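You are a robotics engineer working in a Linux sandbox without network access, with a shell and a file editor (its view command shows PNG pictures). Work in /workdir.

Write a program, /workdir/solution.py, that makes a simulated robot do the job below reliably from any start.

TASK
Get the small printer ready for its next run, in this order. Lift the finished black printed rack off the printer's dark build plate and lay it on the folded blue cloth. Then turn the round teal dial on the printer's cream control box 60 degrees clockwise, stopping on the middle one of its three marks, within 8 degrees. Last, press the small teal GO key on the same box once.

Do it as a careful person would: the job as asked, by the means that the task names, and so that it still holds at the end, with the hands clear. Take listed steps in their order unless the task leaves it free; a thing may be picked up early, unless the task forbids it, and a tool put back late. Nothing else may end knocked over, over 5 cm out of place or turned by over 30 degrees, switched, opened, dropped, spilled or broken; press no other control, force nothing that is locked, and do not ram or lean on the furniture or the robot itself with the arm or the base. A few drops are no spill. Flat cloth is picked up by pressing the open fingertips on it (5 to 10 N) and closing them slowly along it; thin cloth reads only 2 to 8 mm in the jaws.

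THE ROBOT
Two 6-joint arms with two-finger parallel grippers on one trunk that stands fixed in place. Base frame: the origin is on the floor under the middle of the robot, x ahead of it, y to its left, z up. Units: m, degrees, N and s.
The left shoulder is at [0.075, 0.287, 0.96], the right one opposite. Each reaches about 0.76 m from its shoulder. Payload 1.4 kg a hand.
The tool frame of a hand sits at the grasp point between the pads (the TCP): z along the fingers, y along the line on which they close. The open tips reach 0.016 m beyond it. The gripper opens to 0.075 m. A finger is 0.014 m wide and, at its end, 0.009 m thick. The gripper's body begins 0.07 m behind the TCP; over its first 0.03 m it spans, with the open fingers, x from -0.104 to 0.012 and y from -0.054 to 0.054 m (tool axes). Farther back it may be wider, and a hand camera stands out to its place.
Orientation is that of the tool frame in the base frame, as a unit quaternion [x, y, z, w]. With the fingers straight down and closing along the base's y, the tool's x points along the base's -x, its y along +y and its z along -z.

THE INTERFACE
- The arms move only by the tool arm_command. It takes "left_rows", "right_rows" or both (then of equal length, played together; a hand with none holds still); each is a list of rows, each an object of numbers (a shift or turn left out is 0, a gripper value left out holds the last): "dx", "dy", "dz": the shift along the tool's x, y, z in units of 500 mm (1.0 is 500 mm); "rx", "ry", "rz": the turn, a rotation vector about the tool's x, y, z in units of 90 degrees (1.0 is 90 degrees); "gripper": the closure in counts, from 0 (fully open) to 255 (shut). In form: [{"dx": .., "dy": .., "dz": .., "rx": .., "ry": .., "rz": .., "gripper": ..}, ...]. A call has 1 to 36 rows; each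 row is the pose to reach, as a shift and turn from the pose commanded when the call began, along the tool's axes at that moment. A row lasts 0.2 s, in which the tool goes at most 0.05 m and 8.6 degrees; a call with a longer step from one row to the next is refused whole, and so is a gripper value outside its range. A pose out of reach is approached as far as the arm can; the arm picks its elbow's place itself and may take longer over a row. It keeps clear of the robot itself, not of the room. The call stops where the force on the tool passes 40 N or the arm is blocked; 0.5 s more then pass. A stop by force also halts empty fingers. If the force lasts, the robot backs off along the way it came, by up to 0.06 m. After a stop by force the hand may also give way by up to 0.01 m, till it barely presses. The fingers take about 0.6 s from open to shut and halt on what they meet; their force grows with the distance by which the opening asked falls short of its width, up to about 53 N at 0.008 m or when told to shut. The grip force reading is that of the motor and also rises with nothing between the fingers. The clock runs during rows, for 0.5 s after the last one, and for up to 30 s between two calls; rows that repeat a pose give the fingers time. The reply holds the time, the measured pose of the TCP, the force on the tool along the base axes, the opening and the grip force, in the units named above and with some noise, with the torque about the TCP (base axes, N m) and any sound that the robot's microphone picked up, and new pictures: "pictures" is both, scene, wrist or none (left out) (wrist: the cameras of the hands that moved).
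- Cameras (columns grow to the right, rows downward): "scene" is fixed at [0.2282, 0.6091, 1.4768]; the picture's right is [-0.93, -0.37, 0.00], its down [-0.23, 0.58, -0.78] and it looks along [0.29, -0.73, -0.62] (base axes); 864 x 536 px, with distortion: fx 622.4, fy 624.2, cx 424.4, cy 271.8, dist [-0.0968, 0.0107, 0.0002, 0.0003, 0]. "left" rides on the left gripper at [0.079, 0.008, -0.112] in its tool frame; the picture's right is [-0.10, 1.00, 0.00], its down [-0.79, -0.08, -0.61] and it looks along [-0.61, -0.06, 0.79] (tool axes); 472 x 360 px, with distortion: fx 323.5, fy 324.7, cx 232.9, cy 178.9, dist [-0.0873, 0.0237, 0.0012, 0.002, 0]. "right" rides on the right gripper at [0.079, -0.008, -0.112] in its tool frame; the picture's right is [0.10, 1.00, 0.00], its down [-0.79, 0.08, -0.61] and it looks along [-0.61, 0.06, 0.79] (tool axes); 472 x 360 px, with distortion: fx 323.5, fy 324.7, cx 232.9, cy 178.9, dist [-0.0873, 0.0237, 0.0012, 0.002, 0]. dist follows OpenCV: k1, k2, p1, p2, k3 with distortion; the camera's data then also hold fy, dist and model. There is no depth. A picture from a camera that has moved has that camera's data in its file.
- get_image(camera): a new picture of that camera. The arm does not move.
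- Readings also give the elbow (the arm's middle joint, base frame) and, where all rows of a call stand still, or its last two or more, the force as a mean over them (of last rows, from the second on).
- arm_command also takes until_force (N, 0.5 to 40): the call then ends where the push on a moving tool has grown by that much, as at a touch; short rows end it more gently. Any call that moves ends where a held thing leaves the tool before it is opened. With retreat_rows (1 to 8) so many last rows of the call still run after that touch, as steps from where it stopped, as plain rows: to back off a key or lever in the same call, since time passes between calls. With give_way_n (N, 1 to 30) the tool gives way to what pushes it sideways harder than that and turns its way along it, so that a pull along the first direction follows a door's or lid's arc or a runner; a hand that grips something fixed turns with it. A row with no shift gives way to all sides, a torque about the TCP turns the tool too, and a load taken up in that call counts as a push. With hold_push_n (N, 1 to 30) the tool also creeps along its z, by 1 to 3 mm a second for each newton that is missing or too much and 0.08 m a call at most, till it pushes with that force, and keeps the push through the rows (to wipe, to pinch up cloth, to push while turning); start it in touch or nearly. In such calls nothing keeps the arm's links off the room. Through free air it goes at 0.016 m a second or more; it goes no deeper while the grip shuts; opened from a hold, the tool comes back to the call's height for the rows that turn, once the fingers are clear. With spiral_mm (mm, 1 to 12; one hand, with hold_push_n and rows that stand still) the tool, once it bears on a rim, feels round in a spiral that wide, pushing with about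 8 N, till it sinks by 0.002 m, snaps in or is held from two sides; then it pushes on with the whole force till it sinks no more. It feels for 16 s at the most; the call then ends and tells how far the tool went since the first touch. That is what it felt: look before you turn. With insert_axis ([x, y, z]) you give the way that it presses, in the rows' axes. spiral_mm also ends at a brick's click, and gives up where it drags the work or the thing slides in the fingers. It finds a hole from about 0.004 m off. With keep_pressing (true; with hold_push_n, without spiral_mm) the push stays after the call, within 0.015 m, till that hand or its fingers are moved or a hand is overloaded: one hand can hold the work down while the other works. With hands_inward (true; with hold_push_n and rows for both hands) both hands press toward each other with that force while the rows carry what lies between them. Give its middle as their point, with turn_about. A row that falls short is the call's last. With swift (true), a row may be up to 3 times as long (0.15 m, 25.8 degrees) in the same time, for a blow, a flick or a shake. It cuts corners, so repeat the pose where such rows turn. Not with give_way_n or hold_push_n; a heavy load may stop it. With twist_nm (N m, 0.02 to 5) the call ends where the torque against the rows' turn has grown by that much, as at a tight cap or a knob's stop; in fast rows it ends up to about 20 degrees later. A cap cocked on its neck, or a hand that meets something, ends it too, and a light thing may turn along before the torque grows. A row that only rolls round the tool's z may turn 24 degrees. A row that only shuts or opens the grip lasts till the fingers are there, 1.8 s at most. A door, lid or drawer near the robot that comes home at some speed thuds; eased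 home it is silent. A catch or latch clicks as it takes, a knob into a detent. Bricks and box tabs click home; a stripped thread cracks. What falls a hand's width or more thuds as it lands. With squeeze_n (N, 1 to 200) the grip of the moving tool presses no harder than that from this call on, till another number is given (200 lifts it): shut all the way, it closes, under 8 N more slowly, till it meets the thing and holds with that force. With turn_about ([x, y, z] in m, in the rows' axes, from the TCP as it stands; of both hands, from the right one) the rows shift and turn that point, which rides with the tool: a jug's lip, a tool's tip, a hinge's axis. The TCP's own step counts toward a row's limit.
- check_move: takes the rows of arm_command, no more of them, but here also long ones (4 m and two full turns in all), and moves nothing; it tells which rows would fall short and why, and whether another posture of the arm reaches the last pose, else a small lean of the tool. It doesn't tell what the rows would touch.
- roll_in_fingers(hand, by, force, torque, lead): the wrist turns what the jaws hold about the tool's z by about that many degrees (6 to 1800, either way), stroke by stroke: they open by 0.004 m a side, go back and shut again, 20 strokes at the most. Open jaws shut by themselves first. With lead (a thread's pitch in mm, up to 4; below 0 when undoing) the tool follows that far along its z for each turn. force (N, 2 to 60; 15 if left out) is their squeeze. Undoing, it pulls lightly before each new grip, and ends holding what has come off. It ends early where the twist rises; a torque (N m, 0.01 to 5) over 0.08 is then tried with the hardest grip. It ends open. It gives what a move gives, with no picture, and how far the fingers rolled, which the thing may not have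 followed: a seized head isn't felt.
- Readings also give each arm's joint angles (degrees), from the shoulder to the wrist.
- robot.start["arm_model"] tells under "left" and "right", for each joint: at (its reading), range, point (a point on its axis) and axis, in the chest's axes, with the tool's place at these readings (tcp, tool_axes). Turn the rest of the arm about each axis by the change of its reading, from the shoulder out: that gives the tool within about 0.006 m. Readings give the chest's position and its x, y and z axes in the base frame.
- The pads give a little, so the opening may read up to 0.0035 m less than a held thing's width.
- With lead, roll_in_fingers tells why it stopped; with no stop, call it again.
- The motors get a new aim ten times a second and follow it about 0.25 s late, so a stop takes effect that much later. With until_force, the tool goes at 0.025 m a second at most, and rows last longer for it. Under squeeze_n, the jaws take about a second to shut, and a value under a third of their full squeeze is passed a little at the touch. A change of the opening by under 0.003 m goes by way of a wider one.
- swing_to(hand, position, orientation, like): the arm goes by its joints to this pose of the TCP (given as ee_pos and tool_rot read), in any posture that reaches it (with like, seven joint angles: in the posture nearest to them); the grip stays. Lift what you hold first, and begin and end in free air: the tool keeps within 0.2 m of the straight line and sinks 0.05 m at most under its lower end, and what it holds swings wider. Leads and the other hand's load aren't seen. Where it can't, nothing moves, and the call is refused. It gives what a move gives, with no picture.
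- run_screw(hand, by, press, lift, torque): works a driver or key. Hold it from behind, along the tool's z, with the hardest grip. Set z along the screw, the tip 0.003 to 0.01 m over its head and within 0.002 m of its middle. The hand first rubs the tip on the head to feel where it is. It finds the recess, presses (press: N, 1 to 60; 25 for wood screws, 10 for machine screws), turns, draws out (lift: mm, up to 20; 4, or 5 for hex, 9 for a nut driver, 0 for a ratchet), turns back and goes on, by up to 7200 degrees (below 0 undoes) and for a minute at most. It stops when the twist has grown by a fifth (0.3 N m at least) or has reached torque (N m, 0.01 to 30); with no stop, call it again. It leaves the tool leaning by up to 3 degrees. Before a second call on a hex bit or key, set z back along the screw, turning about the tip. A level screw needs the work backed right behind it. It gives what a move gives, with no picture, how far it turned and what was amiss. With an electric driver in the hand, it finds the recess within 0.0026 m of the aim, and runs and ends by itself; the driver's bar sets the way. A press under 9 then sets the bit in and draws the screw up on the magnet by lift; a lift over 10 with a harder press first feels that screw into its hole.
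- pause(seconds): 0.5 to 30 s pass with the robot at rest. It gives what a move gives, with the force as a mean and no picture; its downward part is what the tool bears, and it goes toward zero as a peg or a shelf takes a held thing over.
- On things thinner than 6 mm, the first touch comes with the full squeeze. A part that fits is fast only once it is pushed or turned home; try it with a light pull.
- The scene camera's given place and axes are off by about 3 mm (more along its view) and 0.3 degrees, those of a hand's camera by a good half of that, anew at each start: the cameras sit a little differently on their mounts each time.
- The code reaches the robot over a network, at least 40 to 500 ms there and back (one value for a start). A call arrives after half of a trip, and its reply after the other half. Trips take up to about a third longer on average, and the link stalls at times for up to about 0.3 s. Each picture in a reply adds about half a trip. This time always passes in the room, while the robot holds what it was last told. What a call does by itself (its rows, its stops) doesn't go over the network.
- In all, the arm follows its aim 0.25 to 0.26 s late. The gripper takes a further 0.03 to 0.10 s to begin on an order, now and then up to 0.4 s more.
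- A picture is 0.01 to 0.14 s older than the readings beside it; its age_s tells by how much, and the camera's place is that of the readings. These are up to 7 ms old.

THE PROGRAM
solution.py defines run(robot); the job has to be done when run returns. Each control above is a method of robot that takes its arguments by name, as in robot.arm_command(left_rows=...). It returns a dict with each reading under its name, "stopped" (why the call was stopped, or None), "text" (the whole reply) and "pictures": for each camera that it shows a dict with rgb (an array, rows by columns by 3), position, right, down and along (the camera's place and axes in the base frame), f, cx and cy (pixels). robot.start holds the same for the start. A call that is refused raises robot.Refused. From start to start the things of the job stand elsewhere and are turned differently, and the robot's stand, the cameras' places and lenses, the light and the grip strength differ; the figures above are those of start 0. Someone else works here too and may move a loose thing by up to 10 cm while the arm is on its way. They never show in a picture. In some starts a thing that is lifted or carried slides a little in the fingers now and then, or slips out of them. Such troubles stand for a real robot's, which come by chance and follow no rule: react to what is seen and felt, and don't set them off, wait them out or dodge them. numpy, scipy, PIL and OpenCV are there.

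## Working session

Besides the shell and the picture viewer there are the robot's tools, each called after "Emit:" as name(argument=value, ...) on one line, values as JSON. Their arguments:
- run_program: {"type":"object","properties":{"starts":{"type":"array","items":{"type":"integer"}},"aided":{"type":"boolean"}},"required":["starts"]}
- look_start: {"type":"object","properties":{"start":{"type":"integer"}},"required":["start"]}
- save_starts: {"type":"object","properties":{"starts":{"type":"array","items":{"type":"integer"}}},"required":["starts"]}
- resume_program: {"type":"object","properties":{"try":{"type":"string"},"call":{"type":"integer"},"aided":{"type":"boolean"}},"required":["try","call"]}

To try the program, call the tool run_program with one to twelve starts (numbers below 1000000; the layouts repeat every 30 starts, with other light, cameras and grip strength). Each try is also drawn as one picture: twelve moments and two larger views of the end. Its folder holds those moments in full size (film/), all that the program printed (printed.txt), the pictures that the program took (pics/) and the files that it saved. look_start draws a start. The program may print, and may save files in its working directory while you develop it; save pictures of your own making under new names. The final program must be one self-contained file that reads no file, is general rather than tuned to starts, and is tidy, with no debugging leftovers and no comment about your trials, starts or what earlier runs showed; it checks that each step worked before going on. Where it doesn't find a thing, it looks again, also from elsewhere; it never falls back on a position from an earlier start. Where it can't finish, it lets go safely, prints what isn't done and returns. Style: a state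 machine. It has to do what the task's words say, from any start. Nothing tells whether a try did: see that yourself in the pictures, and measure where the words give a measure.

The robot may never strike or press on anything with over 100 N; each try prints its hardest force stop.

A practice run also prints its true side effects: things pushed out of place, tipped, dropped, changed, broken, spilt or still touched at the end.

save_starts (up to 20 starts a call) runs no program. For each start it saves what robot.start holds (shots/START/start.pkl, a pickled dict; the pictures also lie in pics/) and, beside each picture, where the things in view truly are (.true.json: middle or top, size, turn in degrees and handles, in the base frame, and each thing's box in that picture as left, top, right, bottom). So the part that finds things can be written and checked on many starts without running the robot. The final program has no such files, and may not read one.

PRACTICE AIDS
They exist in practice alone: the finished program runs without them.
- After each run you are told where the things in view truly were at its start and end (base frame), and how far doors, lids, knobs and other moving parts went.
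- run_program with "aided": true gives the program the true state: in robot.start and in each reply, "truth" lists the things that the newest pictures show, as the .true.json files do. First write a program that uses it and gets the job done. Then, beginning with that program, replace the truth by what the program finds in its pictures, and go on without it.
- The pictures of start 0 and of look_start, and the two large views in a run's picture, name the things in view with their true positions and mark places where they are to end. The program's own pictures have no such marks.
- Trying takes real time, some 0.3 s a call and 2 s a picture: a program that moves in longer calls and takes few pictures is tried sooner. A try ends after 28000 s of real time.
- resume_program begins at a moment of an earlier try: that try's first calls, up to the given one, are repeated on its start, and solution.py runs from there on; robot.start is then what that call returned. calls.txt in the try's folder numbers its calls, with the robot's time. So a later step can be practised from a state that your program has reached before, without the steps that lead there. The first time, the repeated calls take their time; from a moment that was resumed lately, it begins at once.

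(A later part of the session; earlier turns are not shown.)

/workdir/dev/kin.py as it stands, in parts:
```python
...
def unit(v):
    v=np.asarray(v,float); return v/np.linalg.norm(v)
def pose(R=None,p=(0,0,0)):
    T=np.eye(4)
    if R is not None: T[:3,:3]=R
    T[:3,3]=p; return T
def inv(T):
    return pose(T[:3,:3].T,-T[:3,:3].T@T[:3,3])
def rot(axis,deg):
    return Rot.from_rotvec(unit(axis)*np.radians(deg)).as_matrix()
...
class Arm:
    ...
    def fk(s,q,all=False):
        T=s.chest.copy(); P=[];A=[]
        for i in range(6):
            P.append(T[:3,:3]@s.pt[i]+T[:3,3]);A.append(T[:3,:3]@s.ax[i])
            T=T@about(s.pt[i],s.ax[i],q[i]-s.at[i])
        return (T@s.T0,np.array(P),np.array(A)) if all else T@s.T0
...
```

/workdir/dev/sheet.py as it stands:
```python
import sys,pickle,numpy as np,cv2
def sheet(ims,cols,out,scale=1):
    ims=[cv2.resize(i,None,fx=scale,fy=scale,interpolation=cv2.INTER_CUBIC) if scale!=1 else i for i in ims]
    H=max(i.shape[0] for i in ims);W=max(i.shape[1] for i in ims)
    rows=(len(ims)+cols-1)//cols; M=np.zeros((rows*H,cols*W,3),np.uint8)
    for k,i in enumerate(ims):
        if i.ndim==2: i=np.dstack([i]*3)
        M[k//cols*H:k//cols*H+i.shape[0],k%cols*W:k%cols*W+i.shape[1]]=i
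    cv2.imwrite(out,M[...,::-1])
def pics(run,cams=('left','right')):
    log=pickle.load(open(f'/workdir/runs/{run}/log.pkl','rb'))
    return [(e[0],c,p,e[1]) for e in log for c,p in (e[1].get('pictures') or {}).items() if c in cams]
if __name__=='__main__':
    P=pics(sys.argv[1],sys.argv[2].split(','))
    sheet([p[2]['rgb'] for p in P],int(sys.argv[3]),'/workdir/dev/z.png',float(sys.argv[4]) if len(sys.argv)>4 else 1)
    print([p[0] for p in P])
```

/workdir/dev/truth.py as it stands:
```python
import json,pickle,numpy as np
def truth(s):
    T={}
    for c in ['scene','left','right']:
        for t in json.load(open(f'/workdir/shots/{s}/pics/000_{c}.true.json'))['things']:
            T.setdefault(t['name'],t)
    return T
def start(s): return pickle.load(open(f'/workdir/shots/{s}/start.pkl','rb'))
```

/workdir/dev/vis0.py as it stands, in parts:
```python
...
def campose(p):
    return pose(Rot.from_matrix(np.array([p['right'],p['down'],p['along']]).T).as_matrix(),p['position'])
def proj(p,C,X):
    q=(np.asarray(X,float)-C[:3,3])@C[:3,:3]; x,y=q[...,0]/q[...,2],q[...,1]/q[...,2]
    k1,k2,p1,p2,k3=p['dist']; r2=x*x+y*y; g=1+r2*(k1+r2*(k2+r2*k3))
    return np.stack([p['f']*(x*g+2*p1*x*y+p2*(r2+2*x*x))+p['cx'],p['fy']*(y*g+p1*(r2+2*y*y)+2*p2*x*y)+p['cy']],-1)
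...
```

```bash
cd /workdir; cat > dev/track.py <<'E'
import numpy as np,cv2
from scipy.ndimage import map_coordinates
from scipy.optimize import least_squares
from vis0 import *
def apply(T,X): return np.asarray(X,float)@T[:3,:3].T+T[:3,3]
def prism(poly,z0,z1):
    poly=np.asarray(poly,float); return np.vstack([np.c_[poly,np.full(len(poly),z)] for z in (z0,z1)])
def rect(x0,x1,y0,y1): return [(x0,y0),(x1,y0),(x1,y1),(x0,y1)]
def circle(r,n=24,c=(0,0)):
    a=np.arange(n)*2*np.pi/n; return np.c_[np.cos(a),np.sin(a)]*r+c
def outline(p,C,V,spacing=3,trim=0.0):
    """samples on the silhouette of convex V: (i,j,t), pixel, normal(out)"""
    uv=proj(p,C,V); hull=cv2.convexHull(uv.astype(np.float32),returnPoints=False).ravel(); mid=uv[hull].mean(0)
    I,J,Tt,N=[],[],[],[]
    for i,j in zip(hull,np.roll(hull,-1)):
        d=uv[j]-uv[i]; L=np.hypot(*d)
        if L<1 or L<2*trim+1: continue
        n=np.array([d[1],-d[0]])/L; n*=np.sign(n@(uv[i]-mid)); k=max(1,int((L-2*trim)/spacing))
        for t in (trim+(np.arange(k)+0.5)/k*(L-2*trim))/L: I.append(i);J.append(j);Tt.append(t);N.append(n)
    return np.array(I,int),np.array(J,int),np.array(Tt),np.array(N).reshape(-1,2)
def edges(img,uv,N,reach):
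    s=np.arange(-reach-2,reach+2.01,0.5); G=uv[:,None]+N[:,None]*s[None,:,None]
    Tn=np.c_[-N[:,1],N[:,0]]
    v=sum(map_coordinates(img,[(G+Tn[:,None]*o)[...,1],(G+Tn[:,None]*o)[...,0]],order=1,mode='nearest') for o in (-1,0,1))/3
    g=v[:,4:]-v[:,:-4]; s=s[2:-2]
    k=np.clip(g[:,2:-2].argmax(1)+2,2,len(s)-3); r=np.arange(len(k))
    w=np.maximum(np.stack([g[r,k+o] for o in range(-2,3)],1)-0.5*g[r,k][:,None],0)
    off=s[k]+(w*np.arange(-1,1.1,0.5)).sum(1)/(w.sum(1)+1e-9)
    return off,g[r,k],v[r,k+2+np.minimum(4,len(s)+1-k-1)*1]
def delta(v): return pose(Rot.from_rotvec(v[:3]).as_matrix(),v[3:6])
G0=dict(dx0=43,dx1=79,dy0=-57,dy1=37,dz=-1.5,r=16.5,zt=9,zb=-1,gx=5,gy=7,tx=5,ty=8.5,kz=1.2,kb=-2)
def solids(g):
    return [prism(rect(g['dx0'],g['dx1'],g['dy0'],g['dy1']),g['dz'],g['dz']+1e-6)/1000,
      prism(circle(g['r']),g['zb'],g['zt'])/1000,
      prism(rect(-12-g['gx'],-12+g['gx'],-48-g['gy'],-48+g['gy']),g['kb'],g['kz'])/1000,
      prism(rect(20-g['tx'],20+g['tx'],-50-g['ty'],-50+g['ty']),g['kb'],g['kz'])/1000]
def measure(p,C,g,reach):
    img=p['rgb'][...,0].astype(np.float32); out=[]
    for k,V in enumerate(solids(g)):
        I,J,t,N=outline(p,C,V,trim=0 if k==1 else 1.5)
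        if not len(I): out.append((I,J,t,N,N)); continue
        uv=proj(p,C,V[I]*(1-t[:,None])+V[J]*t[:,None]); off,st,o=edges(img,uv,N,reach)
        ok=(st>25)&(uv>4).all(1)&(uv<[467,355]).all(1)
        out.append((I[ok],J[ok],t[ok],N[ok],(uv+N*off[:,None])[ok]))
    return out
def resid(p,C,g,M,bias=0):
    return np.concatenate([((proj(p,C,V[I]*(1-t[:,None])+V[J]*t[:,None])-u)*N).sum(1)+bias for V,(I,J,t,N,u) in zip(solids(g),M)])
def teal_blobs(p):
    im=p['rgb'].astype(float)+5; R,G,B=im.transpose(2,0,1)
    m=((G-R)/(G+R)>0.15)&(abs(G-B)/(G+B)<0.12)&(G>45)
    n,lab,st,c=cv2.connectedComponentsWithStats(m.astype(np.uint8)); return st[1:],c[1:]
def track(p,C,g,coarse=True):
    if coarse:
        st,c=teal_blobs(p); u=proj(p,C,[0,0,0.006]); d=np.linalg.norm(C[:3,3]); A=np.pi*(p['f']*0.0165/d)**2
        sc=np.linalg.norm(c-u,axis=1)/30+3*abs(np.log(st[:,4]/A)); b=c[sc.argmin()]
        r=lambda u: unit([(u[0]-p['cx'])/p['f'],(u[1]-p['cy'])/p['f'],1])
        C=C@pose(Rot.align_vectors([r(u)],[r(b)])[0].as_matrix())
    for reach in (10,7,4,3,2):
        M=measure(p,C,g,reach)
        s=least_squares(lambda v: np.r_[resid(p,delta(v)@C,g,M,v[6]),v[:3]/0.05,v[3:6]/0.01,v[6]*3],np.zeros(7),loss='cauchy',f_scale=reach/6,x_scale=[.01]*3+[.001]*3+[1])
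        C=delta(s.x)@C
    e=s.fun[:-7]
    return C,M,np.median(abs(e)),len(e),s.x[6]
E
cat > dev/cal1.py <<'E'
import sys; sys.path.insert(0,'dev')
from sheet import *
from truth import *
from track import *
D=[]
for run,s in (('005_start1',1),('005_start15',15)):
    F=pose(rot([0,0,1],45)@rot([0,1,0],-20),truth(s)['small printer dial']['pivot'])
    for tag,c,p,r in pics(run):
        C,M,e,n,b=track(p,inv(F)@campose(p),G0); D.append([p,C,M,e,n,s,c])
print(np.round([d[3] for d in D],2),[d[4] for d in D])
good=[d for d in D if d[3]<0.5 and d[4]>70]; print(len(good))
g=dict(G0); keys=[k for k in g if k not in ('kz',)]
from scipy.sparse import lil_matrix
for it in range(2):
    def f(v):
        gg=dict(g); gg.update(zip(keys,v)); o=len(keys)
        return np.concatenate([resid(d[0],delta(v[o+6*i+2:o+6*i+8])@d[1],gg,d[2],v[o+(d[5]==1)]) for i,d in enumerate(good)])
    v0=np.r_[[g[k] for k in keys],0,0,np.zeros(6*len(good))]; ns=[sum(len(m[0]) for m in d[2]) for d in good]
    S=lil_matrix((sum(ns),len(v0)),dtype=int); S[:,:len(keys)+2]=1; a=0
    for i,n in enumerate(ns): S[a:a+n,len(keys)+2+6*i:len(keys)+8+6*i]=1; a+=n
    s=least_squares(f,v0,jac_sparsity=S,loss='soft_l1',f_scale=0.3,x_scale='jac',max_nfev=40)
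    g.update(zip(keys,np.round(s.x,2).tolist())); print(g,s.x[len(keys):len(keys)+2],np.median(abs(s.fun)))
    for i,d in enumerate(good):
        d[1]=delta(s.x[len(keys)+2+6*i:len(keys)+8+6*i])@d[1]; d[2]=measure(d[0],d[1],g,2)
pickle.dump((g,good),open('dev/cal1.pkl','wb'))
E
time python3 dev/cal1.py
```

```text
[0.08 0.16 0.08 0.08 0.17 0.12 0.17 0.14 0.14 0.1  0.12 0.09 0.09 0.13
 0.14 0.15 0.11 0.07 0.12 0.1  0.12 0.19 0.17 0.2  0.19 0.15 0.1  0.2
 0.17 0.16 0.19 0.16 0.11 0.16 0.19 0.14 0.12 0.13 0.09 0.19 0.12 0.12
 0.09 0.1  0.18 0.11 0.1  0.16 0.15 0.16 0.15 0.15 0.11 0.17 0.12 0.06
 0.09 0.1  0.1  0.09 0.11 0.1  0.08 0.11 0.17 0.09 0.15 0.13 0.21 0.11
 0.14 0.13 0.11 0.1  0.12 0.13 0.11 0.15 0.12 0.17 0.08 0.11 0.14 0.12
 0.13 0.18 0.15 0.16] [142, 147, 135, 124, 150, 126, 150, 141, 128, 120, 119, 144, 127, 136, 140, 138, 128, 133, 127, 127, 147, 151, 133, 144, 128, 127, 127, 137, 122, 147, 148, 116, 129, 131, 142, 149, 136, 166, 127, 133, 123, 108, 133, 124, 140, 135, 124, 137, 135, 118, 129, 139, 127, 136, 132, 136, 130, 130, 131, 132, 141, 131, 147, 126, 113, 139, 112, 127, 148, 121, 131, 127, 113, 125, 121, 120, 120, 117, 128, 145, 142, 126, 114, 132, 132, 142, 123, 120]
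88
{'dx0': 44.17, 'dx1': 79.77, 'dy0': -58.76, 'dy1': 34.87, 'dz': -0.85, 'r': 16.43, 'zt': 9.98, 'zb': 0.19, 'gx': 4.52, 'gy': 6.95, 'tx': 4.47, 'ty': 8.47, 'kz': 1.2, 'kb': -0.97} [ 0.04879849 -0.05191101] 0.07329114956934807
{'dx0': 44.15, 'dx1': 79.77, 'dy0': -58.75, 'dy1': 34.87, 'dz': -0.9, 'r': 16.42, 'zt': 9.95, 'zb': 0.1, 'gx': 4.51, 'gy': 6.98, 'tx': 4.47, 'ty': 8.5, 'kz': 1.2, 'kb': -1.05} [ 0.0414846  -0.05496991] 0.06403222488143273
real	1m3.658s
user	1m7.128s
sys	0m0.513s
```

```bash
cd /workdir; cat > dev/cal2.py <<'E'
import sys; sys.path.insert(0,'dev')
from sheet import *
from truth import *
from track import *
np.set_printoptions(precision=1,suppress=True,linewidth=200)
g,good=pickle.load(open('dev/cal1.pkl','rb'))
def tool(r,h): return pose(Rot.from_quat(r[h+'_tool_rot']).as_matrix(),r[h+'_ee_pos'])
k=0; D=[]
for run,s in (('005_start1',1),('005_start15',15)):
    F=pose(rot([0,0,1],45)@rot([0,1,0],-20),truth(s)['small printer dial']['pivot'])
    log=pickle.load(open(f'runs/{run}/log.pkl','rb'))
    for i,e in enumerate(log):
        if e[0]!='pic': continue
        h=list(e[1]['pictures'])[0]; p=e[1]['pictures'][h]; r=log[i-1][1]
        T=tool(r,h); Cr=campose(p); M=inv(T)@Cr; Ct=F@good[k][1]; k+=1
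        q=np.array(r[h+'_joint angles'])[[0,1,3,4,5,6]]
        X0=inv(tool(log[0][1],h))@campose(start(s)['pictures'][h]) if False else inv(tool(start(s),h))@campose(start(s)['pictures'][h])
        Tr=Cr@inv(X0); Tt=Ct@inv(X0)
        D.append((s,h,q,Tr,Tt,np.array(log[i-2][1].get(h+'_joint angles',log[i-3][1].get(h+'_joint angles',[0]*7)))[[0,1,3,4,5,6]],X0))
        E=inv(Tr)@Tt
        if k%22<8: print(s,h[0],q,'rot tool',np.degrees(Rot.from_matrix(E[:3,:3]).as_rotvec()),'rot base',np.degrees(Rot.from_matrix(Tt[:3,:3]@Tr[:3,:3].T).as_rotvec()),'dp base',(Tt-Tr)[:3,3]*1000,'dp tool',E[:3,3]*1000)
pickle.dump(D,open('dev/cal2.pkl','wb'))
np.set_printoptions(precision=4); print(D[0][6],D[30][6],D[50][6])
E
python3 dev/cal2.py
```

```text
1 r [ 36.6  39.3  65.5  48.5 106.2 -27. ] rot tool [-0.6  3.5 -4.1] rot base [-4.4  2.1  2.2] dp base [ 2.  -8.  -5.6] dp tool [ 7.7 -3.2  5.6]
1 r [ 42.   28.6  91.2  32.2 110.7 -97.6] rot tool [-3.   0.8 -4.1] rot base [-4.6  1.4  1.9] dp base [ 4.8 -4.7 -5.4] dp tool [4.1 2.7 7.1]
1 r [ 25.7  31.3  77.5  40.2  83.1 -74.4] rot tool [-2.5  2.1 -2.5] rot base [-3.5  1.3  1.8] dp base [ 3.7 -6.3 -6.5] dp tool [8.4 0.6 5. ]
1 r [35.9 25.  90.7 32.9 95.6 21.5] rot tool [ 2.4  2.3 -3.5] rot base [-4.3  1.1  2. ] dp base [ 1.2 -7.9 -8.3] dp tool [ 4.5 -8.8  5.8]
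1 r [11.3 40.9 70.1 55.  57.2 89.5] rot tool [ 2.3 -1.8 -1.3] rot base [-2.5  0.8  1.9] dp base [-0.9 -0.5 -7.3] dp tool [-4.  -2.8  5.6]
1 r [35.8 37.7 65.6 53.5 97.6 41.6] rot tool [ 2.9  1.3 -4. ] rot base [-4.1  1.2  2.8] dp base [-3.7 -3.  -8.2] dp tool [ 6.  -4.7  5.6]
1 r [ 27.4  37.2  68.7  57.6  83.7 107.3] rot tool [ 2.7 -2.8 -2.8] rot base [-3.8  1.5  2.5] dp base [-0.9 -2.2 -8.9] dp tool [-3.5 -3.3  7.8]
1 r [ 30.5  47.6  51.3  66.3  93.5 103.3] rot tool [ 1.3 -2.1 -3.4] rot base [-3.2  0.4  2.7] dp base [3.4 1.1 2.1] dp tool [ 0.1  4.  -1.1]
1 l [ 38.9  40.9  61.4  53.9  99.9 -32.1] rot tool [-0.1  1.9  2.5] rot base [ 2.7  0.4 -1.6] dp base [-1.9 -0.1 -1.1] dp tool [ 0.8 -2.1  0.2]
1 l [ 47.5  38.5  72.2  42.1 118.3 -73.3] rot tool [0.9 1.8 2.9] rot base [ 3.3  0.2 -1. ] dp base [ 0.3  2.2 -0.9] dp tool [ 1.8 -1.2  1. ]
1 l [ 39.8  49.4  41.5  67.3 109.7 -24.6] rot tool [-0.6  1.9  2.6] rot base [ 3.   0.5 -1.3] dp base [-0.7  1.5 -0.2] dp tool [ 1.7  0.1 -0.1]
1 l [29.5 54.2 35.8 71.1 92.5 -8.5] rot tool [-1.5  1.7  1.8] rot base [ 2.7  0.2 -1.1] dp base [-1.4  3.2 -1.3] dp tool [3.3 1.6 0.4]
1 l [ 39.2  47.3  52.2  62.8 103.8  45.7] rot tool [-2.3 -0.3  2.4] rot base [ 3.   0.  -1.3] dp base [-1.9  1.7 -2.9] dp tool [2.6 2.1 1.9]
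1 l [ 35.1  46.7  50.4  61.   96.1 -60.3] rot tool [0.5 1.9 2.2] rot base [ 2.6  0.1 -1.3] dp base [-0.6  1.4 -1.3] dp tool [ 1.4 -1.1  0.8]
1 l [33.8 42.6 55.5 59.2 90.8 35. ] rot tool [-2.5  0.1  2.2] rot base [ 3.1 -0.2 -1.3] dp base [-3.6 -0.3 -3.3] dp tool [4.4 0.4 1.9]
1 l [ 35.3  35.9  71.5  49.2  94.9 -36.1] rot tool [-0.2  2.1  2.2] rot base [ 2.7  0.3 -1.3] dp base [-0.8  1.3 -1.6] dp tool [ 1.9 -0.7  1. ]
15 r [  36.1   39.3   73.    37.4  108.1 -103.1] rot tool [1.3 1.5 2.7] rot base [ 1.4 -1.8 -2.4] dp base [-5.9  1.   6.6] dp tool [-1.7 -0.1 -8.8]
15 r [ 22.3  50.9  44.3  54.7  81.3 -77.4] rot tool [1.9 1.  2.2] rot base [ 0.5 -1.2 -2.7] dp base [-5.5  0.1  3.3] dp tool [-2.3  3.2 -5. ]
15 r [30.8 39.  68.9 40.2 92.8 17.2] rot tool [ 1.1 -1.9  2.3] rot base [ 0.7 -1.5 -2.8] dp base [-4.4  4.8  2.8] dp tool [ 1.5  6.  -3.4]
15 r [ 44.2  50.   60.5  46.8 126.8 -93.7] rot tool [1.4 1.2 3.1] rot base [ 1.8 -2.4 -1.9] dp base [-7.8  2.4  6.5] dp tool [ -1.3   1.  -10.3]
15 r [24.7 42.4 66.1 41.3 86.4 94.9] rot tool [-1.2 -1.5  2. ] rot base [ 0.1 -1.  -2.6] dp base [-2.4  4.7  4. ] dp tool [ 5.6  1.3 -3.2]
15 r [ 34.5  54.9  37.6  59.4 106.4  69.7] rot tool [-0.9 -1.8  2.7] rot base [ 1.1 -1.9 -2.5] dp base [-4.8  5.6  3.6] dp tool [ 5.3  3.  -5.4]
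15 r [26.7 47.6 51.7 58.5 93.1 63.5] rot tool [-0.5 -2.3  2.4] rot base [-0.  -1.8 -2.9] dp base [-2.1  4.5  1.9] dp tool [ 4.   2.9 -2. ]
15 r [ 20.3  55.   38.1  59.7  78.8 -28.9] rot tool [ 2.1 -0.5  2.1] rot base [-0.  -1.1 -2.8] dp base [-4.9  1.2  2.6] dp tool [ 0.5  4.4 -3.6]
15 l [23.7 56.3 32.5 66.4 74.2  0.9] rot tool [-2.6  0.8  3.1] rot base [ 3.3 -1.5 -1.8] dp base [ 3.1 -2.5 -3.6] dp tool [-2.   0.3  5. ]
15 l [ 30.5  55.6  37.2  63.5  92.3 -40.3] rot tool [-1.4  1.9  3.2] rot base [ 3.3 -1.2 -2. ] dp base [ 4.3 -3.5  0.3] dp tool [-4.5  2.7  1.9]
15 l [  40.4   50.3   55.    54.   116.3 -100. ] rot tool [0.5 2.1 3.3] rot base [ 3.3 -0.8 -1.9] dp base [ 2.  -7.6  2.9] dp tool [-2.5  7.6 -2.4]
15 l [ 32.5  46.5  55.4  47.9 102.9 -41.7] rot tool [-1.4  1.8  3.3] rot base [ 3.6 -0.9 -1.6] dp base [ 3.8 -3.3  2.1] dp tool [-4.6  2.9  0.5]
15 l [ 43.   51.2  51.2  45.7 121.5 -57. ] rot tool [-1.2  1.8  3.5] rot base [ 3.8 -1.  -1.4] dp base [ 0.9 -6.7  5.2] dp tool [-6.3  4.5 -3.6]
15 l [27.1 52.1 41.9 59.2 88.2 57.2] rot tool [-1.8 -1.9  3.2] rot base [ 3.5 -1.3 -1.7] dp base [-1.3 -0.7 -5.1] dp tool [2.5 2.  4.2]
15 l [24.3 50.5 48.4 54.4 82.9  2.4] rot tool [-2.6  0.6  3.2] rot base [ 3.5 -1.2 -1.8] dp base [ 2.5 -1.9 -2.8] dp tool [-1.4 -0.3  3.9]
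15 l [ 29.7  53.6  39.5  60.5  93.9 -16.4] rot tool [-2.   1.2  3.2] rot base [ 3.3 -1.  -1.8] dp base [ 4.  -1.6  0.6] dp tool [-3.8  1.6  1.4]
[[ 0.0968 -0.7867 -0.6098  0.0792]
 [ 0.9953  0.0772  0.0585 -0.0082]
 [ 0.0011 -0.6126  0.7904 -0.112 ]
 [ 0.      0.      0.      1.    ]] [[-0.0988 -0.786  -0.6103  0.0783]
 [ 0.9951 -0.0777 -0.061   0.0085]
 [ 0.0005 -0.6133  0.7898 -0.1122]
 [ 0.      0.      0.      1.    ]] [[ 0.0971 -0.7858 -0.6108  0.0789]
 [ 0.9953  0.0772  0.0588 -0.008 ]
 [ 0.0009 -0.6136  0.7896 -0.112 ]
 [ 0.      0.      0.      1.    ]]
```

```bash
cd /workdir; cat > dev/cal3.py <<'E'
import sys; sys.path.insert(0,'dev')
from truth import *
from track import *
np.set_printoptions(precision=2,suppress=True,linewidth=200)
D=pickle.load(open('dev/cal2.pkl','rb'))
def twist(pt,ax,ref): return np.r_[ax,np.cross(ax,ref-pt)]
def feats(a,q,qp,Tr,X0,which):
    T,P,A=a.fk(q,True); ref=Tr[:3,3]; J=np.array([twist(P[i],A[i],ref) for i in range(6)]).T; F=[];N=[]
    def add(n,c): F.append(c);N.append(n)
    if 'off' in which:
        for i in range(6): add(f'o{i+1}',J[:,i]*np.radians(1))
    if 'base' in which:
        for i in range(2): add(f'b{i}',twist(P[0],np.eye(3)[i],ref)*np.radians(1))
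    if 'baset' in which:
        for i in range(3): add(f'bt{i}',np.r_[0,0,0,np.eye(3)[i]]*0.001)
    if 'tiprot' in which:
        for i in range(3): add(f'tr{i}',np.r_[np.eye(3)[i],0,0,0]*np.radians(1))
    if 'toolrot' in which:
        for i in range(3): add(f'tlr{i}',np.r_[Tr[:3,i],0,0,0]*np.radians(1))
    if 'toolt' in which:
        for i in range(3): add(f'tt{i}',np.r_[0,0,0,Tr[:3,i]]*0.001)
    if 'grav' in which:
        ms=[((P[1]+P[2])/2,1.4,1),((P[2]+P[3])/2,1.0,2),(P[3],0.4,2),(P[4],0.4,3),(P[5]+Tr[:3,2]*0.04,0.9,5)]
        for i in (1,2,3,4):
            tau=sum(np.cross(c-P[i],[0,0,-9.8*m])@A[i] for c,m,l in ms if l>=i); add(f'g{i+1}',J[:,i]*np.radians(1)*tau)
    if 'dir' in which:
        for i in range(6): add(f'd{i+1}',J[:,i]*np.radians(1)*np.sign(q[i]-qp[i]))
    if 'scale' in which:
        for i in range(6): add(f's{i+1}',J[:,i]*np.radians(1)*(q[i]-[30,45,55,50,90,0][i])/57)
    return np.array(F).T,N
if __name__=='__main__':
  for which in (['off'],['off','base'],['off','base','baset'],['off','baset','tiprot'],['off','base','baset','toolt','toolrot'],['off','base','baset','grav'],['off','base','baset','dir'],['off','base','baset','scale'],['off','base','baset','toolt','grav','dir']):
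    print(which)
    for s,h in ((1,'right'),(1,'left'),(15,'right'),(15,'left')):
        a=Arm(start(s),h); A=[];b=[]
        for d in D:
            if d[:2]!=(s,h): continue
            _,_,q,Tr,Tt,qp,X0=d; F,N=feats(a,q,qp,Tr,X0,which); A.append(F)
            b.append(np.r_[Rot.from_matrix(Tt[:3,:3]@Tr[:3,:3].T).as_rotvec(),(Tt-Tr)[:3,3]])
        w=np.tile([1/np.radians(0.3)]*3+[1000]*3,len(b)); A=np.vstack(A); b=np.concatenate(b)
        x=np.linalg.lstsq(np.vstack([A*w[:,None],np.eye(A.shape[1])*0.1]),np.r_[b*w,np.zeros(A.shape[1])],rcond=None)[0]
        e=(b-A@x).reshape(-1,6); print('  ',s,h[0],'rms',np.degrees(e[:,:3].std(0)),e[:,3:].std(0)*1000,x)
E
python3 dev/cal3.py
```

```text
['off']
   1 r rms [0.63 1.18 0.27] [3.45 3.17 6.03] [ 0.09  3.09 -4.36  4.58  1.59 -2.92]
   1 l rms [0.23 0.24 0.19] [1.82 2.51 1.33] [ 0.6   1.42 -2.18  2.29  1.79 -1.35]
   15 r rms [0.29 0.58 0.16] [2.13 2.31 3.11] [ 0.89 -2.34  3.7  -2.76  1.92  2.97]
   15 l rms [0.17 0.13 0.12] [1.43 1.48 0.78] [ 1.06  1.66 -2.74  1.59  2.83 -2.33]
['off', 'base']
   1 r rms [0.6  1.17 0.28] [3.48 3.18 6.01] [ 0.26  2.6  -4.27  4.57  2.1  -2.97  0.27  0.63]
   1 l rms [0.29 0.17 0.16] [1.54 2.33 1.3 ] [ 0.27 -2.25 -1.38  2.17  0.83 -1.32  2.65  1.83]
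   15 r rms [0.31 0.58 0.16] [2.1  2.3  3.09] [ 0.81 -1.77  3.59 -2.75  1.67  3.04 -0.03 -0.54]
   15 l rms [0.18 0.13 0.12] [1.37 1.48 0.7 ] [ 0.97 -0.29 -2.24  1.47  2.56 -2.27  1.07  1.22]
['off', 'base', 'baset']
   1 r rms [0.56 1.17 0.28] [3.53 3.16 5.98] [ 0.91  2.84 -4.69  4.73  2.07 -2.29  0.01  0.52  2.22 -5.87  0.18]
   1 l rms [0.24 0.16 0.16] [1.23 2.14 1.19] [ 0.02 -1.22  0.76  1.4   0.62 -1.49  1.36 -0.08  3.84 -5.11 -0.95]
   15 r rms [0.3  0.53 0.17] [1.7  1.44 3.17] [ 0.23 -1.3   0.52 -1.71  1.49  2.49 -0.53  0.73 -9.43  1.46  0.74]
   15 l rms [0.16 0.13 0.12] [1.22 1.47 0.62] [ 0.69  0.15 -0.46  0.11  2.51 -2.56  0.56  0.56 -0.08 -3.17  4.58]
['off', 'baset', 'tiprot']
   1 r rms [0.55 1.17 0.29] [3.51 3.14 5.96] [ 0.5   2.5  -4.62  4.62  2.34 -2.25 -0.17 -2.21 -6.39  0.04  1.    0.58]
   1 l rms [0.23 0.16 0.16] [1.4  1.77 1.06] [ -1.27  -0.72   0.63   0.81   0.51  -1.31  -4.55 -13.25  -4.14   1.68   0.01  -1.47]
   15 r rms [0.3  0.53 0.18] [1.72 1.42 3.12] [ 0.32 -1.18  0.57 -1.78  1.77  2.04 -9.39  1.58 -6.55 -0.04  0.88 -0.36]
   15 l rms [0.2  0.15 0.14] [0.58 1.27 0.57] [ 2.06  0.08  0.15  0.05  2.67 -3.28  7.76  6.81 -0.07 -0.15  0.35  1.98]
['off', 'base', 'baset', 'toolt', 'toolrot']
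   1 r rms [0.55 1.17 0.29] [3.4  2.68 6.01] [ 0.88  3.2  -4.32  3.63  2.01  4.41 -0.2   0.81 -0.89 -7.79 11.32  0.02 -0.04 -6.73  1.78 -4.94  4.36]
   1 l rms [0.15 0.13 0.15] [0.69 1.18 0.7 ] [ 0.08  0.45 -0.32  1.37  0.82 -1.85  0.96 -0.32  3.   -3.52  3.23  0.01 -0.26 -0.33  2.52 -1.4  -1.09]
   15 r rms [0.25 0.51 0.14] [1.56 0.94 3.13] [ 0.51 -1.46  0.5  -1.26  1.35  5.69 -0.7   0.49 -5.43  0.4  -3.16  0.23 -0.18 -2.81  1.46 -2.88 -2.29]
   15 l rms [0.11 0.13 0.1 ] [0.62 0.9  0.53] [ 0.87  0.12  0.22 -0.05  2.32 -2.08  0.54  0.09  1.37 -2.46  4.55 -0.15 -0.09  0.14 -0.85  1.97  0.88]
['off', 'base', 'baset', 'grav']
   1 r rms [0.5  0.97 0.26] [3.03 3.04 5.55] [  0.75  -1.88  21.87   3.69   2.15  -2.49   0.53  -0.01  11.54   1.7  -20.97   0.17  -4.21   4.96   0.58]
   1 l rms [0.26 0.17 0.18] [1.22 2.05 1.13] [ 0.02 -3.12  0.58  1.19  0.59 -1.54  2.12  1.1   2.69 -4.67 -1.33  0.05 -0.03  0.7  -1.26]
   15 r rms [0.26 0.42 0.11] [1.43 1.46 2.79] [  0.41  -1.49 -29.15   2.97   1.55   2.68   0.07  -0.52  -8.65   0.05  -0.82   0.15   4.59  -4.7    1.31]
   15 l rms [0.17 0.12 0.12] [1.19 1.44 0.57] [ 0.7   2.49  3.61 -1.06  2.5  -2.51  0.23 -0.12  0.42 -3.14  3.72 -0.12 -0.69  1.52  0.62]
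['off', 'base', 'baset', 'dir']
   1 r rms [0.48 0.95 0.31] [3.09 2.76 5.46] [ 0.55  3.85 -3.1   3.93  1.12 -2.38  0.01 -1.41  5.2  -3.96  1.28 -0.11  0.27 -0.22  0.36 -0.34 -0.11]
   1 l rms [0.26 0.18 0.19] [1.2  1.92 1.01] [-0.16 -0.35  0.32  0.94  0.77 -1.72  1.16  0.03  0.36 -4.99  3.57 -0.11 -0.05 -0.01 -0.08 -0.03 -0.03]
   15 r rms [0.25 0.48 0.18] [1.65 1.31 2.95] [  0.16  -0.03  -0.12  -1.89   1.13   2.62  -0.67   0.16 -11.22   0.08   4.06  -0.08  -0.21  -0.13  -0.16  -0.14   0.1 ]
   15 l rms [0.17 0.12 0.12] [1.21 1.44 0.53] [ 0.77  0.62 -0.68  0.08  2.51 -2.48  0.49  0.37 -0.27 -2.22  5.7  -0.02 -0.    0.07  0.08 -0.04 -0.01]
['off', 'base', 'baset', 'scale']
   1 r rms [0.57 1.02 0.24] [3.32 3.35 5.54] [  0.69  -4.04  -4.47   8.68   1.86  -2.44  -1.46   2.86  13.26   2.28 -29.55   1.51   5.02   1.75   0.75   1.48  -0.07]
   1 l rms [0.27 0.16 0.17] [1.22 1.92 1.21] [-0.01 -1.62  1.88  0.69  0.45 -1.53  1.62  0.01  3.49 -5.16  2.76 -0.43 -1.83 -2.07 -1.5   0.02  0.01]
   15 r rms [0.31 0.52 0.1 ] [1.63 1.33 3.06] [  0.38   2.61   0.45  -2.63   1.79   2.56   0.96  -1.73 -10.1    0.01   7.06  -0.67  -2.12  -0.9   -0.69  -1.57   0.02]
   15 l rms [0.17 0.14 0.12] [1.17 1.32 0.55] [ 0.77 -4.05 -0.18  1.8   2.4  -2.44  1.73  2.45  4.58 -4.71 -8.6   1.69  1.12  0.61  0.12  1.28 -0.03]
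['off', 'base', 'baset', 'toolt', 'grav', 'dir']
   1 r rms [0.43 0.79 0.37] [2.69 2.17 4.84] [  0.45  -3.04  26.05   2.33   1.18  -2.53  -1.88   2.29  12.87   1.67 -18.13   2.51  -0.61  -5.93  -0.    -4.63   4.77  -3.62   0.07   0.13  -0.32   0.33  -0.22  -0.08]
   1 l rms [0.2  0.18 0.16] [0.67 1.13 0.55] [ 0.05  0.71 -0.75  1.26  0.84 -1.57  1.01 -0.22  1.77 -2.85  5.66  2.59 -1.18 -1.58 -0.01  0.11 -0.74  0.32 -0.05 -0.05  0.01  0.01 -0.06 -0.07]
   15 r rms [0.22 0.39 0.12] [1.34 0.95 2.47] [  0.33  -1.65 -31.52   2.1    0.86   2.96  -0.31  -1.43 -10.38  -1.75   4.03   1.4   -0.42   1.91   0.27   4.87  -3.93   1.68  -0.07  -0.39  -0.5   -0.31  -0.15   0.05]
   15 l rms [0.15 0.13 0.11] [0.56 0.84 0.43] [ 0.96  0.   -1.84 -0.42  2.37 -2.1   0.51 -0.17  0.02 -0.92  6.96 -0.94  1.91  2.05  0.06  0.25  0.38  0.44 -0.04 -0.04  0.    0.03 -0.03  0.  ]
```

```bash
cd /workdir; cat > dev/cal4.py <<'E'
import sys; sys.path.insert(0,'dev')
from cal3 import *
np.set_printoptions(precision=1,suppress=True,linewidth=200)
g,good=pickle.load(open('dev/cal1.pkl','rb'))
which=['off','base','baset','toolt']
for s,h in ((1,'right'),(15,'right')):
    a=Arm(start(s),h); A=[];b=[];K=[]
    for k,d in enumerate(D):
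        if d[:2]!=(s,h): continue
        _,_,q,Tr,Tt,qp,X0=d; F,N=feats(a,q,qp,Tr,X0,which); A.append(F);K.append(k)
        b.append(np.r_[Rot.from_matrix(Tt[:3,:3]@Tr[:3,:3].T).as_rotvec(),(Tt-Tr)[:3,3]])
    w=np.tile([1/np.radians(0.3)]*3+[1000]*3,len(b)); A=np.vstack(A); b=np.concatenate(b)
    x=least_squares(lambda x: np.r_[(b-A@x)*w,x*0.1],np.zeros(A.shape[1]),loss='cauchy').x
    e=(b-A@x).reshape(-1,6); print(x)
    for k,r,bb in zip(K,e,b.reshape(-1,6)): print(k,D[k][2],np.degrees(r[:3]),r[3:]*1000,np.degrees(bb[:3]),bb[3:]*1000,round(good[k][0]['age_s'],2),round(good[k][3],2))
E
python3 dev/cal4.py
```

```text
[ 0.4  0.4 -1.1  3.2  1.1 -2.5 -0.8  0.2  8.7 -1.3 -0.7  2.   0.  -0.2]
0 [ 36.6  39.3  65.5  48.5 106.2 -27. ] [-0.   0.6  0.1] [-0.  -0.  -0.5] [-4.4  2.1  2.2] [ 2.  -8.  -5.6] 0.11 0.08
1 [ 42.   28.6  91.2  32.2 110.7 -97.6] [ 0.1  0.1 -0.1] [-1.1 -0.2 -0.8] [-4.6  1.4  1.9] [ 4.8 -4.7 -5.4] 0.09 0.16
2 [ 25.7  31.3  77.5  40.2  83.1 -74.4] [ 0.3  0.1 -0.2] [-0.1 -0.9  0.6] [-3.5  1.3  1.8] [ 3.7 -6.3 -6.5] 0.1 0.08
3 [35.9 25.  90.7 32.9 95.6 21.5] [-0. -0.  0.] [ 0.1 -0.1  0.3] [-4.3  1.1  2. ] [ 1.2 -7.9 -8.3] 0.09 0.08
4 [11.3 40.9 70.1 55.  57.2 89.5] [ 0.1 -0.2 -0.4] [-0.4 -0.7 -0.2] [-2.5  0.8  1.9] [-0.9 -0.5 -7.3] 0.1 0.17
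5 [35.8 37.7 65.6 53.5 97.6 41.6] [ 0.  -0.1  0.5] [-2.9  4.5 -0.2] [-4.1  1.2  2.8] [-3.7 -3.  -8.2] 0.09 0.12
6 [ 27.4  37.2  68.7  57.6  83.7 107.3] [-0.4  0.1 -0.1] [ 0.3  0.5 -0.3] [-3.8  1.5  2.5] [-0.9 -2.2 -8.9] 0.08 0.17
7 [ 50.4  39.6  77.7  44.9 128.7 -85.6] [0.2 0.1 0.2] [ 0.5 -0.2  0.6] [-4.8  1.6  2.1] [ 6.7 -4.2 -1.1] 0.1 0.14
8 [ 15.5  38.1  71.2  47.   64.3 -70.1] [ 0.1 -0.1 -1. ] [ 0.5 -3.1  0.1] [-2.9  0.9  1. ] [ 3.  -8.  -7.4] 0.11 0.14
9 [ 28.8  53.5  33.6  81.6  82.9 -37.4] [-0.8  2.6  0.3] [ -6.1  -1.6 -10.8] [-4.   3.9  2.9] [ -5.7 -10.1 -15.2] 0.1 0.1
10 [ 40.   51.6  44.3  73.6 113.5  63.5] [-0.  -0.2 -0. ] [1.7 0.3 0.3] [-4.2  1.7  2.5] [ 0.1 -8.  -5.4] 0.09 0.12
11 [ 21.9  46.4  55.1  57.3  76.8 -47.1] [ 0.3  0.1 -0. ] [-0.4  2.   0.4] [-3.1  1.4  2.3] [ 0.6 -4.7 -6.1] 0.1 0.09
12 [28.8 56.9 32.1 76.  88.2 25.4] [-0.6  1.7  0. ] [-4.3 -2.4 -6.6] [-4.   3.1  2.6] [ -6.9 -10.4 -12.9] 0.09 0.09
13 [ 35.8  38.2  66.3  53.9 102.6  -0.9] [ 1.8 -2.3  0. ] [ 9.8  8.  16.1] [-2.4 -0.7  2.3] [10.5 -0.7 11. ] 0.08 0.13
14 [28.9 27.2 90.1 32.1 88.6 98. ] [-0.3 -0.   0. ] [-1.3  0.5 -1. ] [-4.3  1.2  2.1] [ -0.9  -1.9 -12. ] 0.1 0.14
15 [27.4 51.9 41.5 71.  89.3 66.4] [-0.6  0.9  0.1] [-2.7  0.3 -4.3] [-4.1  2.5  2.6] [ -5.8  -5.  -12. ] 0.11 0.15
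16 [ 33.6  42.3  58.9  57.1 101.5  -3.9] [0.2 0.1 0.1] [0.6 1.9 0.3] [-3.9  1.8  2.4] [ 0.9 -6.7 -4.8] 0.08 0.11
17 [ 22.   42.3  58.3  56.5  79.3 -48.5] [ 0.2  0.2 -0.2] [-0.1  1.3  0.8] [-3.2  1.5  2.1] [ 1.2 -5.2 -5.5] 0.08 0.07
18 [ 39.4  38.1  69.4  47.6 108.5  73.5] [-0.1 -0.1  0.1] [ 0.1 -0.6 -0.7] [-4.5  1.3  2.2] [ -0.5  -6.9 -10.3] 0.09 0.12
19 [31.  30.2 79.9 47.7 94.6 67.3] [-0.2 -0.3 -0.3] [1.3 0.  0.5] [-4.1  1.2  2.1] [ 0.2 -5.5 -7.7] 0.1 0.1
20 [22.1 57.1 31.4 78.5 79.9 63.9] [-1.5  3.9  0.1] [ -9.9  -4.2 -20.1] [-4.6  5.4  2.7] [-13.5  -8.2 -27.4] 0.1 0.12
21 [ 30.5  47.6  51.3  66.3  93.5 103.3] [ 0.5 -1.2  0.1] [ 5.5  5.  10.8] [-3.2  0.4  2.7] [3.4 1.1 2.1] 0.09 0.19
[ 0.6 -0.3 -1.  -1.   1.6  2.9 -0.5  0.6 -9.7 -2.   0.5  1.3 -0.4 -0.7]
44 [  36.1   39.3   73.    37.4  108.1 -103.1] [0.1 0.1 0.2] [-0.4 -0.3  0.1] [ 1.4 -1.8 -2.4] [-5.9  1.   6.6] 0.14 0.18
45 [ 22.3  50.9  44.3  54.7  81.3 -77.4] [ 0.3 -0.1 -0. ] [-0.4 -0.2 -0.4] [ 0.5 -1.2 -2.7] [-5.5  0.1  3.3] 0.13 0.11
46 [30.8 39.  68.9 40.2 92.8 17.2] [-0.2 -0.1 -0.1] [ 0.3  0.3 -0.4] [ 0.7 -1.5 -2.8] [-4.4  4.8  2.8] 0.12 0.1
47 [ 44.2  50.   60.5  46.8 126.8 -93.7] [-0.   0.3  0.3] [-0.  -0.   0.1] [ 1.8 -2.4 -1.9] [-7.8  2.4  6.5] 0.12 0.16
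48 [24.7 42.4 66.1 41.3 86.4 94.9] [-0.3  0.3  0.1] [-0.2  0.6 -0.3] [ 0.1 -1.  -2.6] [-2.4  4.7  4. ] 0.14 0.15
49 [ 34.5  54.9  37.6  59.4 106.4  69.7] [-0.   0.1  0.1] [-0.2  0.2 -0.3] [ 1.1 -1.9 -2.5] [-4.8  5.6  3.6] 0.13 0.16
50 [26.7 47.6 51.7 58.5 93.1 63.5] [-0.2 -0.  -0.2] [ 1.  -0.1 -0.8] [-0.  -1.8 -2.9] [-2.1  4.5  1.9] 0.13 0.15
51 [ 37.1  47.6  52.5  48.8 108.8 -75.3] [-0.1  0.2  0.2] [0.2 0.1 0. ] [ 1.4 -1.8 -2.4] [-6.8  1.8  5.2] 0.11 0.15
52 [26.8 35.9 75.7 34.6 93.5  2.1] [-0.1 -0.3 -0.1] [ 0.9 -0.3  0.6] [ 0.7 -1.8 -2.8] [-3.5  3.4  4.2] 0.13 0.11
53 [  36.5   39.2   70.6   39.4  109.6 -103.9] [0.1 0.  0.2] [-0.2 -0.7 -0.1] [ 1.6 -2.  -2.3] [-6.1  0.6  6.5] 0.14 0.17
54 [ 21.2  52.   40.8  58.   79.  -94.8] [ 0.3 -0.3 -0.1] [-0.8  0.3  0.4] [ 0.3 -1.3 -2.8] [-5.5  0.2  4.3] 0.12 0.12
55 [ 21.4  51.2  47.1  55.6  78.4 -16.6] [-0.  -0.  -0.1] [ 0.3 -0.8 -0.2] [-0.2 -1.1 -2.8] [-4.6  1.4  1.8] 0.13 0.06
56 [ 22.4  35.1  78.1  32.7  78.9 -23.7] [ 0.2 -0.  -0.1] [ 0.4 -0.6 -0.2] [ 0.5 -0.9 -2.7] [-3.8  1.5  2.9] 0.13 0.09
57 [ 16.1  42.2  64.7  41.3  71.3 -29.7] [ 0.2 -0.2 -0.1] [-0.3  0.9  0.2] [ 0.1 -0.9 -2.7] [-4.5  2.2  2.8] 0.12 0.1
58 [ 17.1  59.4  28.5  65.8  71.6 -54.6] [ 1.1 -2.3 -0.2] [ 6.7  1.7 14.6] [ 0.8 -3.1 -2.8] [ 1.4  2.1 16.7] 0.13 0.1
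59 [ 17.2  50.2  49.1  51.8  73.2 -31.4] [-0.1  0.6 -0.2] [-2.6 -1.5 -4.7] [-0.3 -0.2 -2.8] [-7.4 -0.  -2.5] 0.12 0.09
60 [ 20.4  56.5  33.6  64.4  74.  -36.8] [ 0.1 -0.2 -0.1] [0.1 0.1 0.8] [-0.2 -1.1 -2.7] [-5.2  1.4  2.6] 0.11 0.11
61 [ 18.6  54.9  41.1  62.4  75.9 -19.9] [ 0.  -0.   0.2] [-0.8  2.2 -0.3] [-0.4 -1.1 -2.4] [-5.6  3.8  1.2] 0.12 0.1
62 [ 16.1  52.   52.2  52.2  70.5 108.6] [-0.5  0.6  0.1] [ 0.2  2.3 -0.1] [-1.  -0.2 -2.5] [-1.6  5.   2.3] 0.12 0.08
63 [ 19.3  43.8  62.   46.2  80.5 -12.9] [ 0.1  0.1 -0.1] [ 0.8 -0.5  0.3] [ 0.1 -1.  -2.7] [-3.4  1.7  2.8] 0.12 0.11
64 [ 39.4  44.8  59.2  47.8 117.   43.6] [-0.  -0.2  0.3] [-0.7  1.4  0.5] [ 1.6 -2.5 -2.2] [-5.9  7.4  4.3] 0.12 0.17
65 [ 20.3  55.   38.1  59.7  78.8 -28.9] [ 0.1 -0.1 -0.1] [ 0.4 -0.5  0.3] [-0.  -1.1 -2.8] [-4.9  1.2  2.6] 0.11 0.09
```

```bash
cd /workdir; cat > dev/cal5.py <<'E'
import sys; sys.path.insert(0,'dev')
from cal3 import *
np.set_printoptions(precision=1,suppress=True,linewidth=200)
def tool(r,h): return pose(Rot.from_quat(r[h+'_tool_rot']).as_matrix(),r[h+'_ee_pos'])
g,good=pickle.load(open('dev/cal1.pkl','rb'))
log=pickle.load(open(f'runs/005_start1/log.pkl','rb')); k=0; last=0
for i,e in enumerate(log):
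    if e[0]!='pic': continue
    h=list(e[1]['pictures'])[0]; r=log[i-1][1]; T=tool(r,h); Tr=D[k][3]
    if k<22: print(k,round(r['time_s']-last,1),(Tr-T)[:3,3]*1000,(Tr-e[2][h])[:3,3]*1000,r[h+'_wrist_force'],np.degrees(np.arcsin(-Tr[2,2])).round(),Tr[:3,3].round(2).tolist(),good[k][1][:3,3].round(2).tolist())
    last=r['time_s'];k+=1
from sheet import *
L=[]
for k in (9,12,13,20,21,58):
    p,C=good[k][:2]; im=cv2.resize(p['rgb'],None,fx=3,fy=3,interpolation=cv2.INTER_CUBIC)
    for V in solids(g):
        uv=proj(p,C,V)*3+1; cv2.polylines(im,[np.int32(cv2.convexHull(uv.astype(np.float32))*16)],True,(255,0,0),1,cv2.LINE_AA,4)
    c=proj(p,C,[0.03,-0.01,0])*3; L.append(cv2.getRectSubPix(im,(480,400),tuple(c)))
sheet(L,3,'dev/z.png')
E
python3 dev/cal5.py
```

```text
0 2.7 [0.2 0.6 1.2] [-0.2  1.1  3.4] [-7.3, -6.8, -2.1] 59.0 [0.51, -0.05, 0.94] [-0.07, -0.0, 0.26]
1 1.5 [-0.4 -0.6 -0.3] [ 0.5  0.2 -4.6] [1.6, 2.3, 0.1] 56.0 [0.49, -0.04, 0.94] [0.01, -0.02, 0.27]
2 1.1 [-0.7 -0.2 -0.6] [ 2.2 -1.6  6.7] [-2.3, 0.0, -0.2] 58.0 [0.54, -0.09, 0.95] [-0.05, -0.13, 0.26]
3 1.6 [-0.5  0.3  0. ] [-0.9  0.3 -4.2] [5.5, 3.3, 1.1] 58.0 [0.44, -0.02, 0.92] [-0.12, 0.11, 0.23]
4 1.5 [ 0.8 -0.6 -0.5] [ 1.  -2.7  3. ] [2.0, -0.7, 0.7] 55.0 [0.52, -0.08, 0.94] [0.01, 0.0, 0.28]
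5 1.2 [ 1.4 -1.   0.5] [-2.   0.7 -9.7] [-4.8, -2.1, -2.5] 66.0 [0.46, -0.0, 0.94] [-0.06, 0.14, 0.24]
6 1.4 [ 0.6 -0.5  0.2] [ 3.1  0.1 -4.2] [5.5, 2.4, 0.2] 72.0 [0.49, -0.01, 0.94] [0.06, 0.11, 0.24]
7 2.2 [-0.6 -0.7 -0.2] [0.4 0.7 5.5] [0.4, 0.4, 1.4] 48.0 [0.47, -0.02, 0.94] [0.03, 0.04, 0.28]
8 1.4 [-1.4  1.1 -0.4] [ -1.   -1.6 -11.5] [0.5, 1.3, -2.3] 56.0 [0.55, -0.13, 0.92] [-0.1, -0.18, 0.22]
9 1.3 [-1.3 -0.5 -0.6] [-1.1  0.2  2.9] [-10.2, -5.4, -3.2] 77.0 [0.49, -0.07, 0.94] [-0.08, -0.06, 0.27]
10 1.7 [ 0.3  0.6 -0. ] [-1.1  0.1 -5.5] [8.0, 7.0, 1.5] 64.0 [0.46, -0.0, 0.92] [-0.02, 0.17, 0.2]
11 1.6 [-0.3 -0.2 -0.2] [-1.3 -0.7 -7.3] [0.0, 0.4, -1.2] 65.0 [0.54, -0.1, 0.91] [-0.08, -0.12, 0.23]
12 1.4 [-0.8 -0.2 -2.3] [-0.7  1.4  1. ] [2.8, -0.3, 0.0] 75.0 [0.49, -0.03, 0.92] [-0.06, 0.06, 0.25]
13 1.3 [0.4 1.  0.4] [ 0.2  1.6 -1.1] [6.9, 5.0, 2.8] 65.0 [0.47, -0.05, 0.93] [-0.09, 0.05, 0.26]
14 1.6 [ 0.3 -0.3  0.2] [ 0.   0.3 -5.4] [4.7, 4.0, 1.1] 59.0 [0.49, -0.01, 0.93] [0.02, 0.13, 0.23]
15 1.6 [ 0.1 -0.   0.1] [-2.7  1.1  0.2] [-11.1, -5.7, -3.7] 74.0 [0.51, -0.02, 0.93] [0.01, 0.1, 0.23]
16 1.3 [-0.6  0.2  0.1] [-0.5  1.  -3.8] [3.0, 1.7, 0.0] 66.0 [0.49, -0.06, 0.93] [-0.09, 0.03, 0.25]
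17 1.2 [-0.2 -0.6 -0.2] [-1.3 -2.   0.8] [-3.6, -1.3, -2.0] 65.0 [0.54, -0.11, 0.93] [-0.08, -0.12, 0.25]
18 1.7 [0.5 0.2 0.6] [-0.4  0.2 -6.8] [7.9, 7.2, 1.2] 59.0 [0.48, 0.02, 0.92] [-0.01, 0.18, 0.19]
19 1.0 [ 0.  -0.8 -0.3] [ 1.5 -0.  -3.8] [8.0, 4.8, 1.5] 67.0 [0.46, -0.03, 0.93] [-0.04, 0.14, 0.23]
20 1.5 [0.6 0.  1.8] [ 2.7  0.1 11.1] [-13.1, -4.3, -2.9] 73.0 [0.52, -0.04, 0.94] [0.0, 0.07, 0.25]
21 1.1 [ 0.9 -0.1  0.3] [ 0.2 -0.1 -2.8] [12.2, 7.0, 2.0] 75.0 [0.51, 0.0, 0.93] [0.08, 0.12, 0.22]
```

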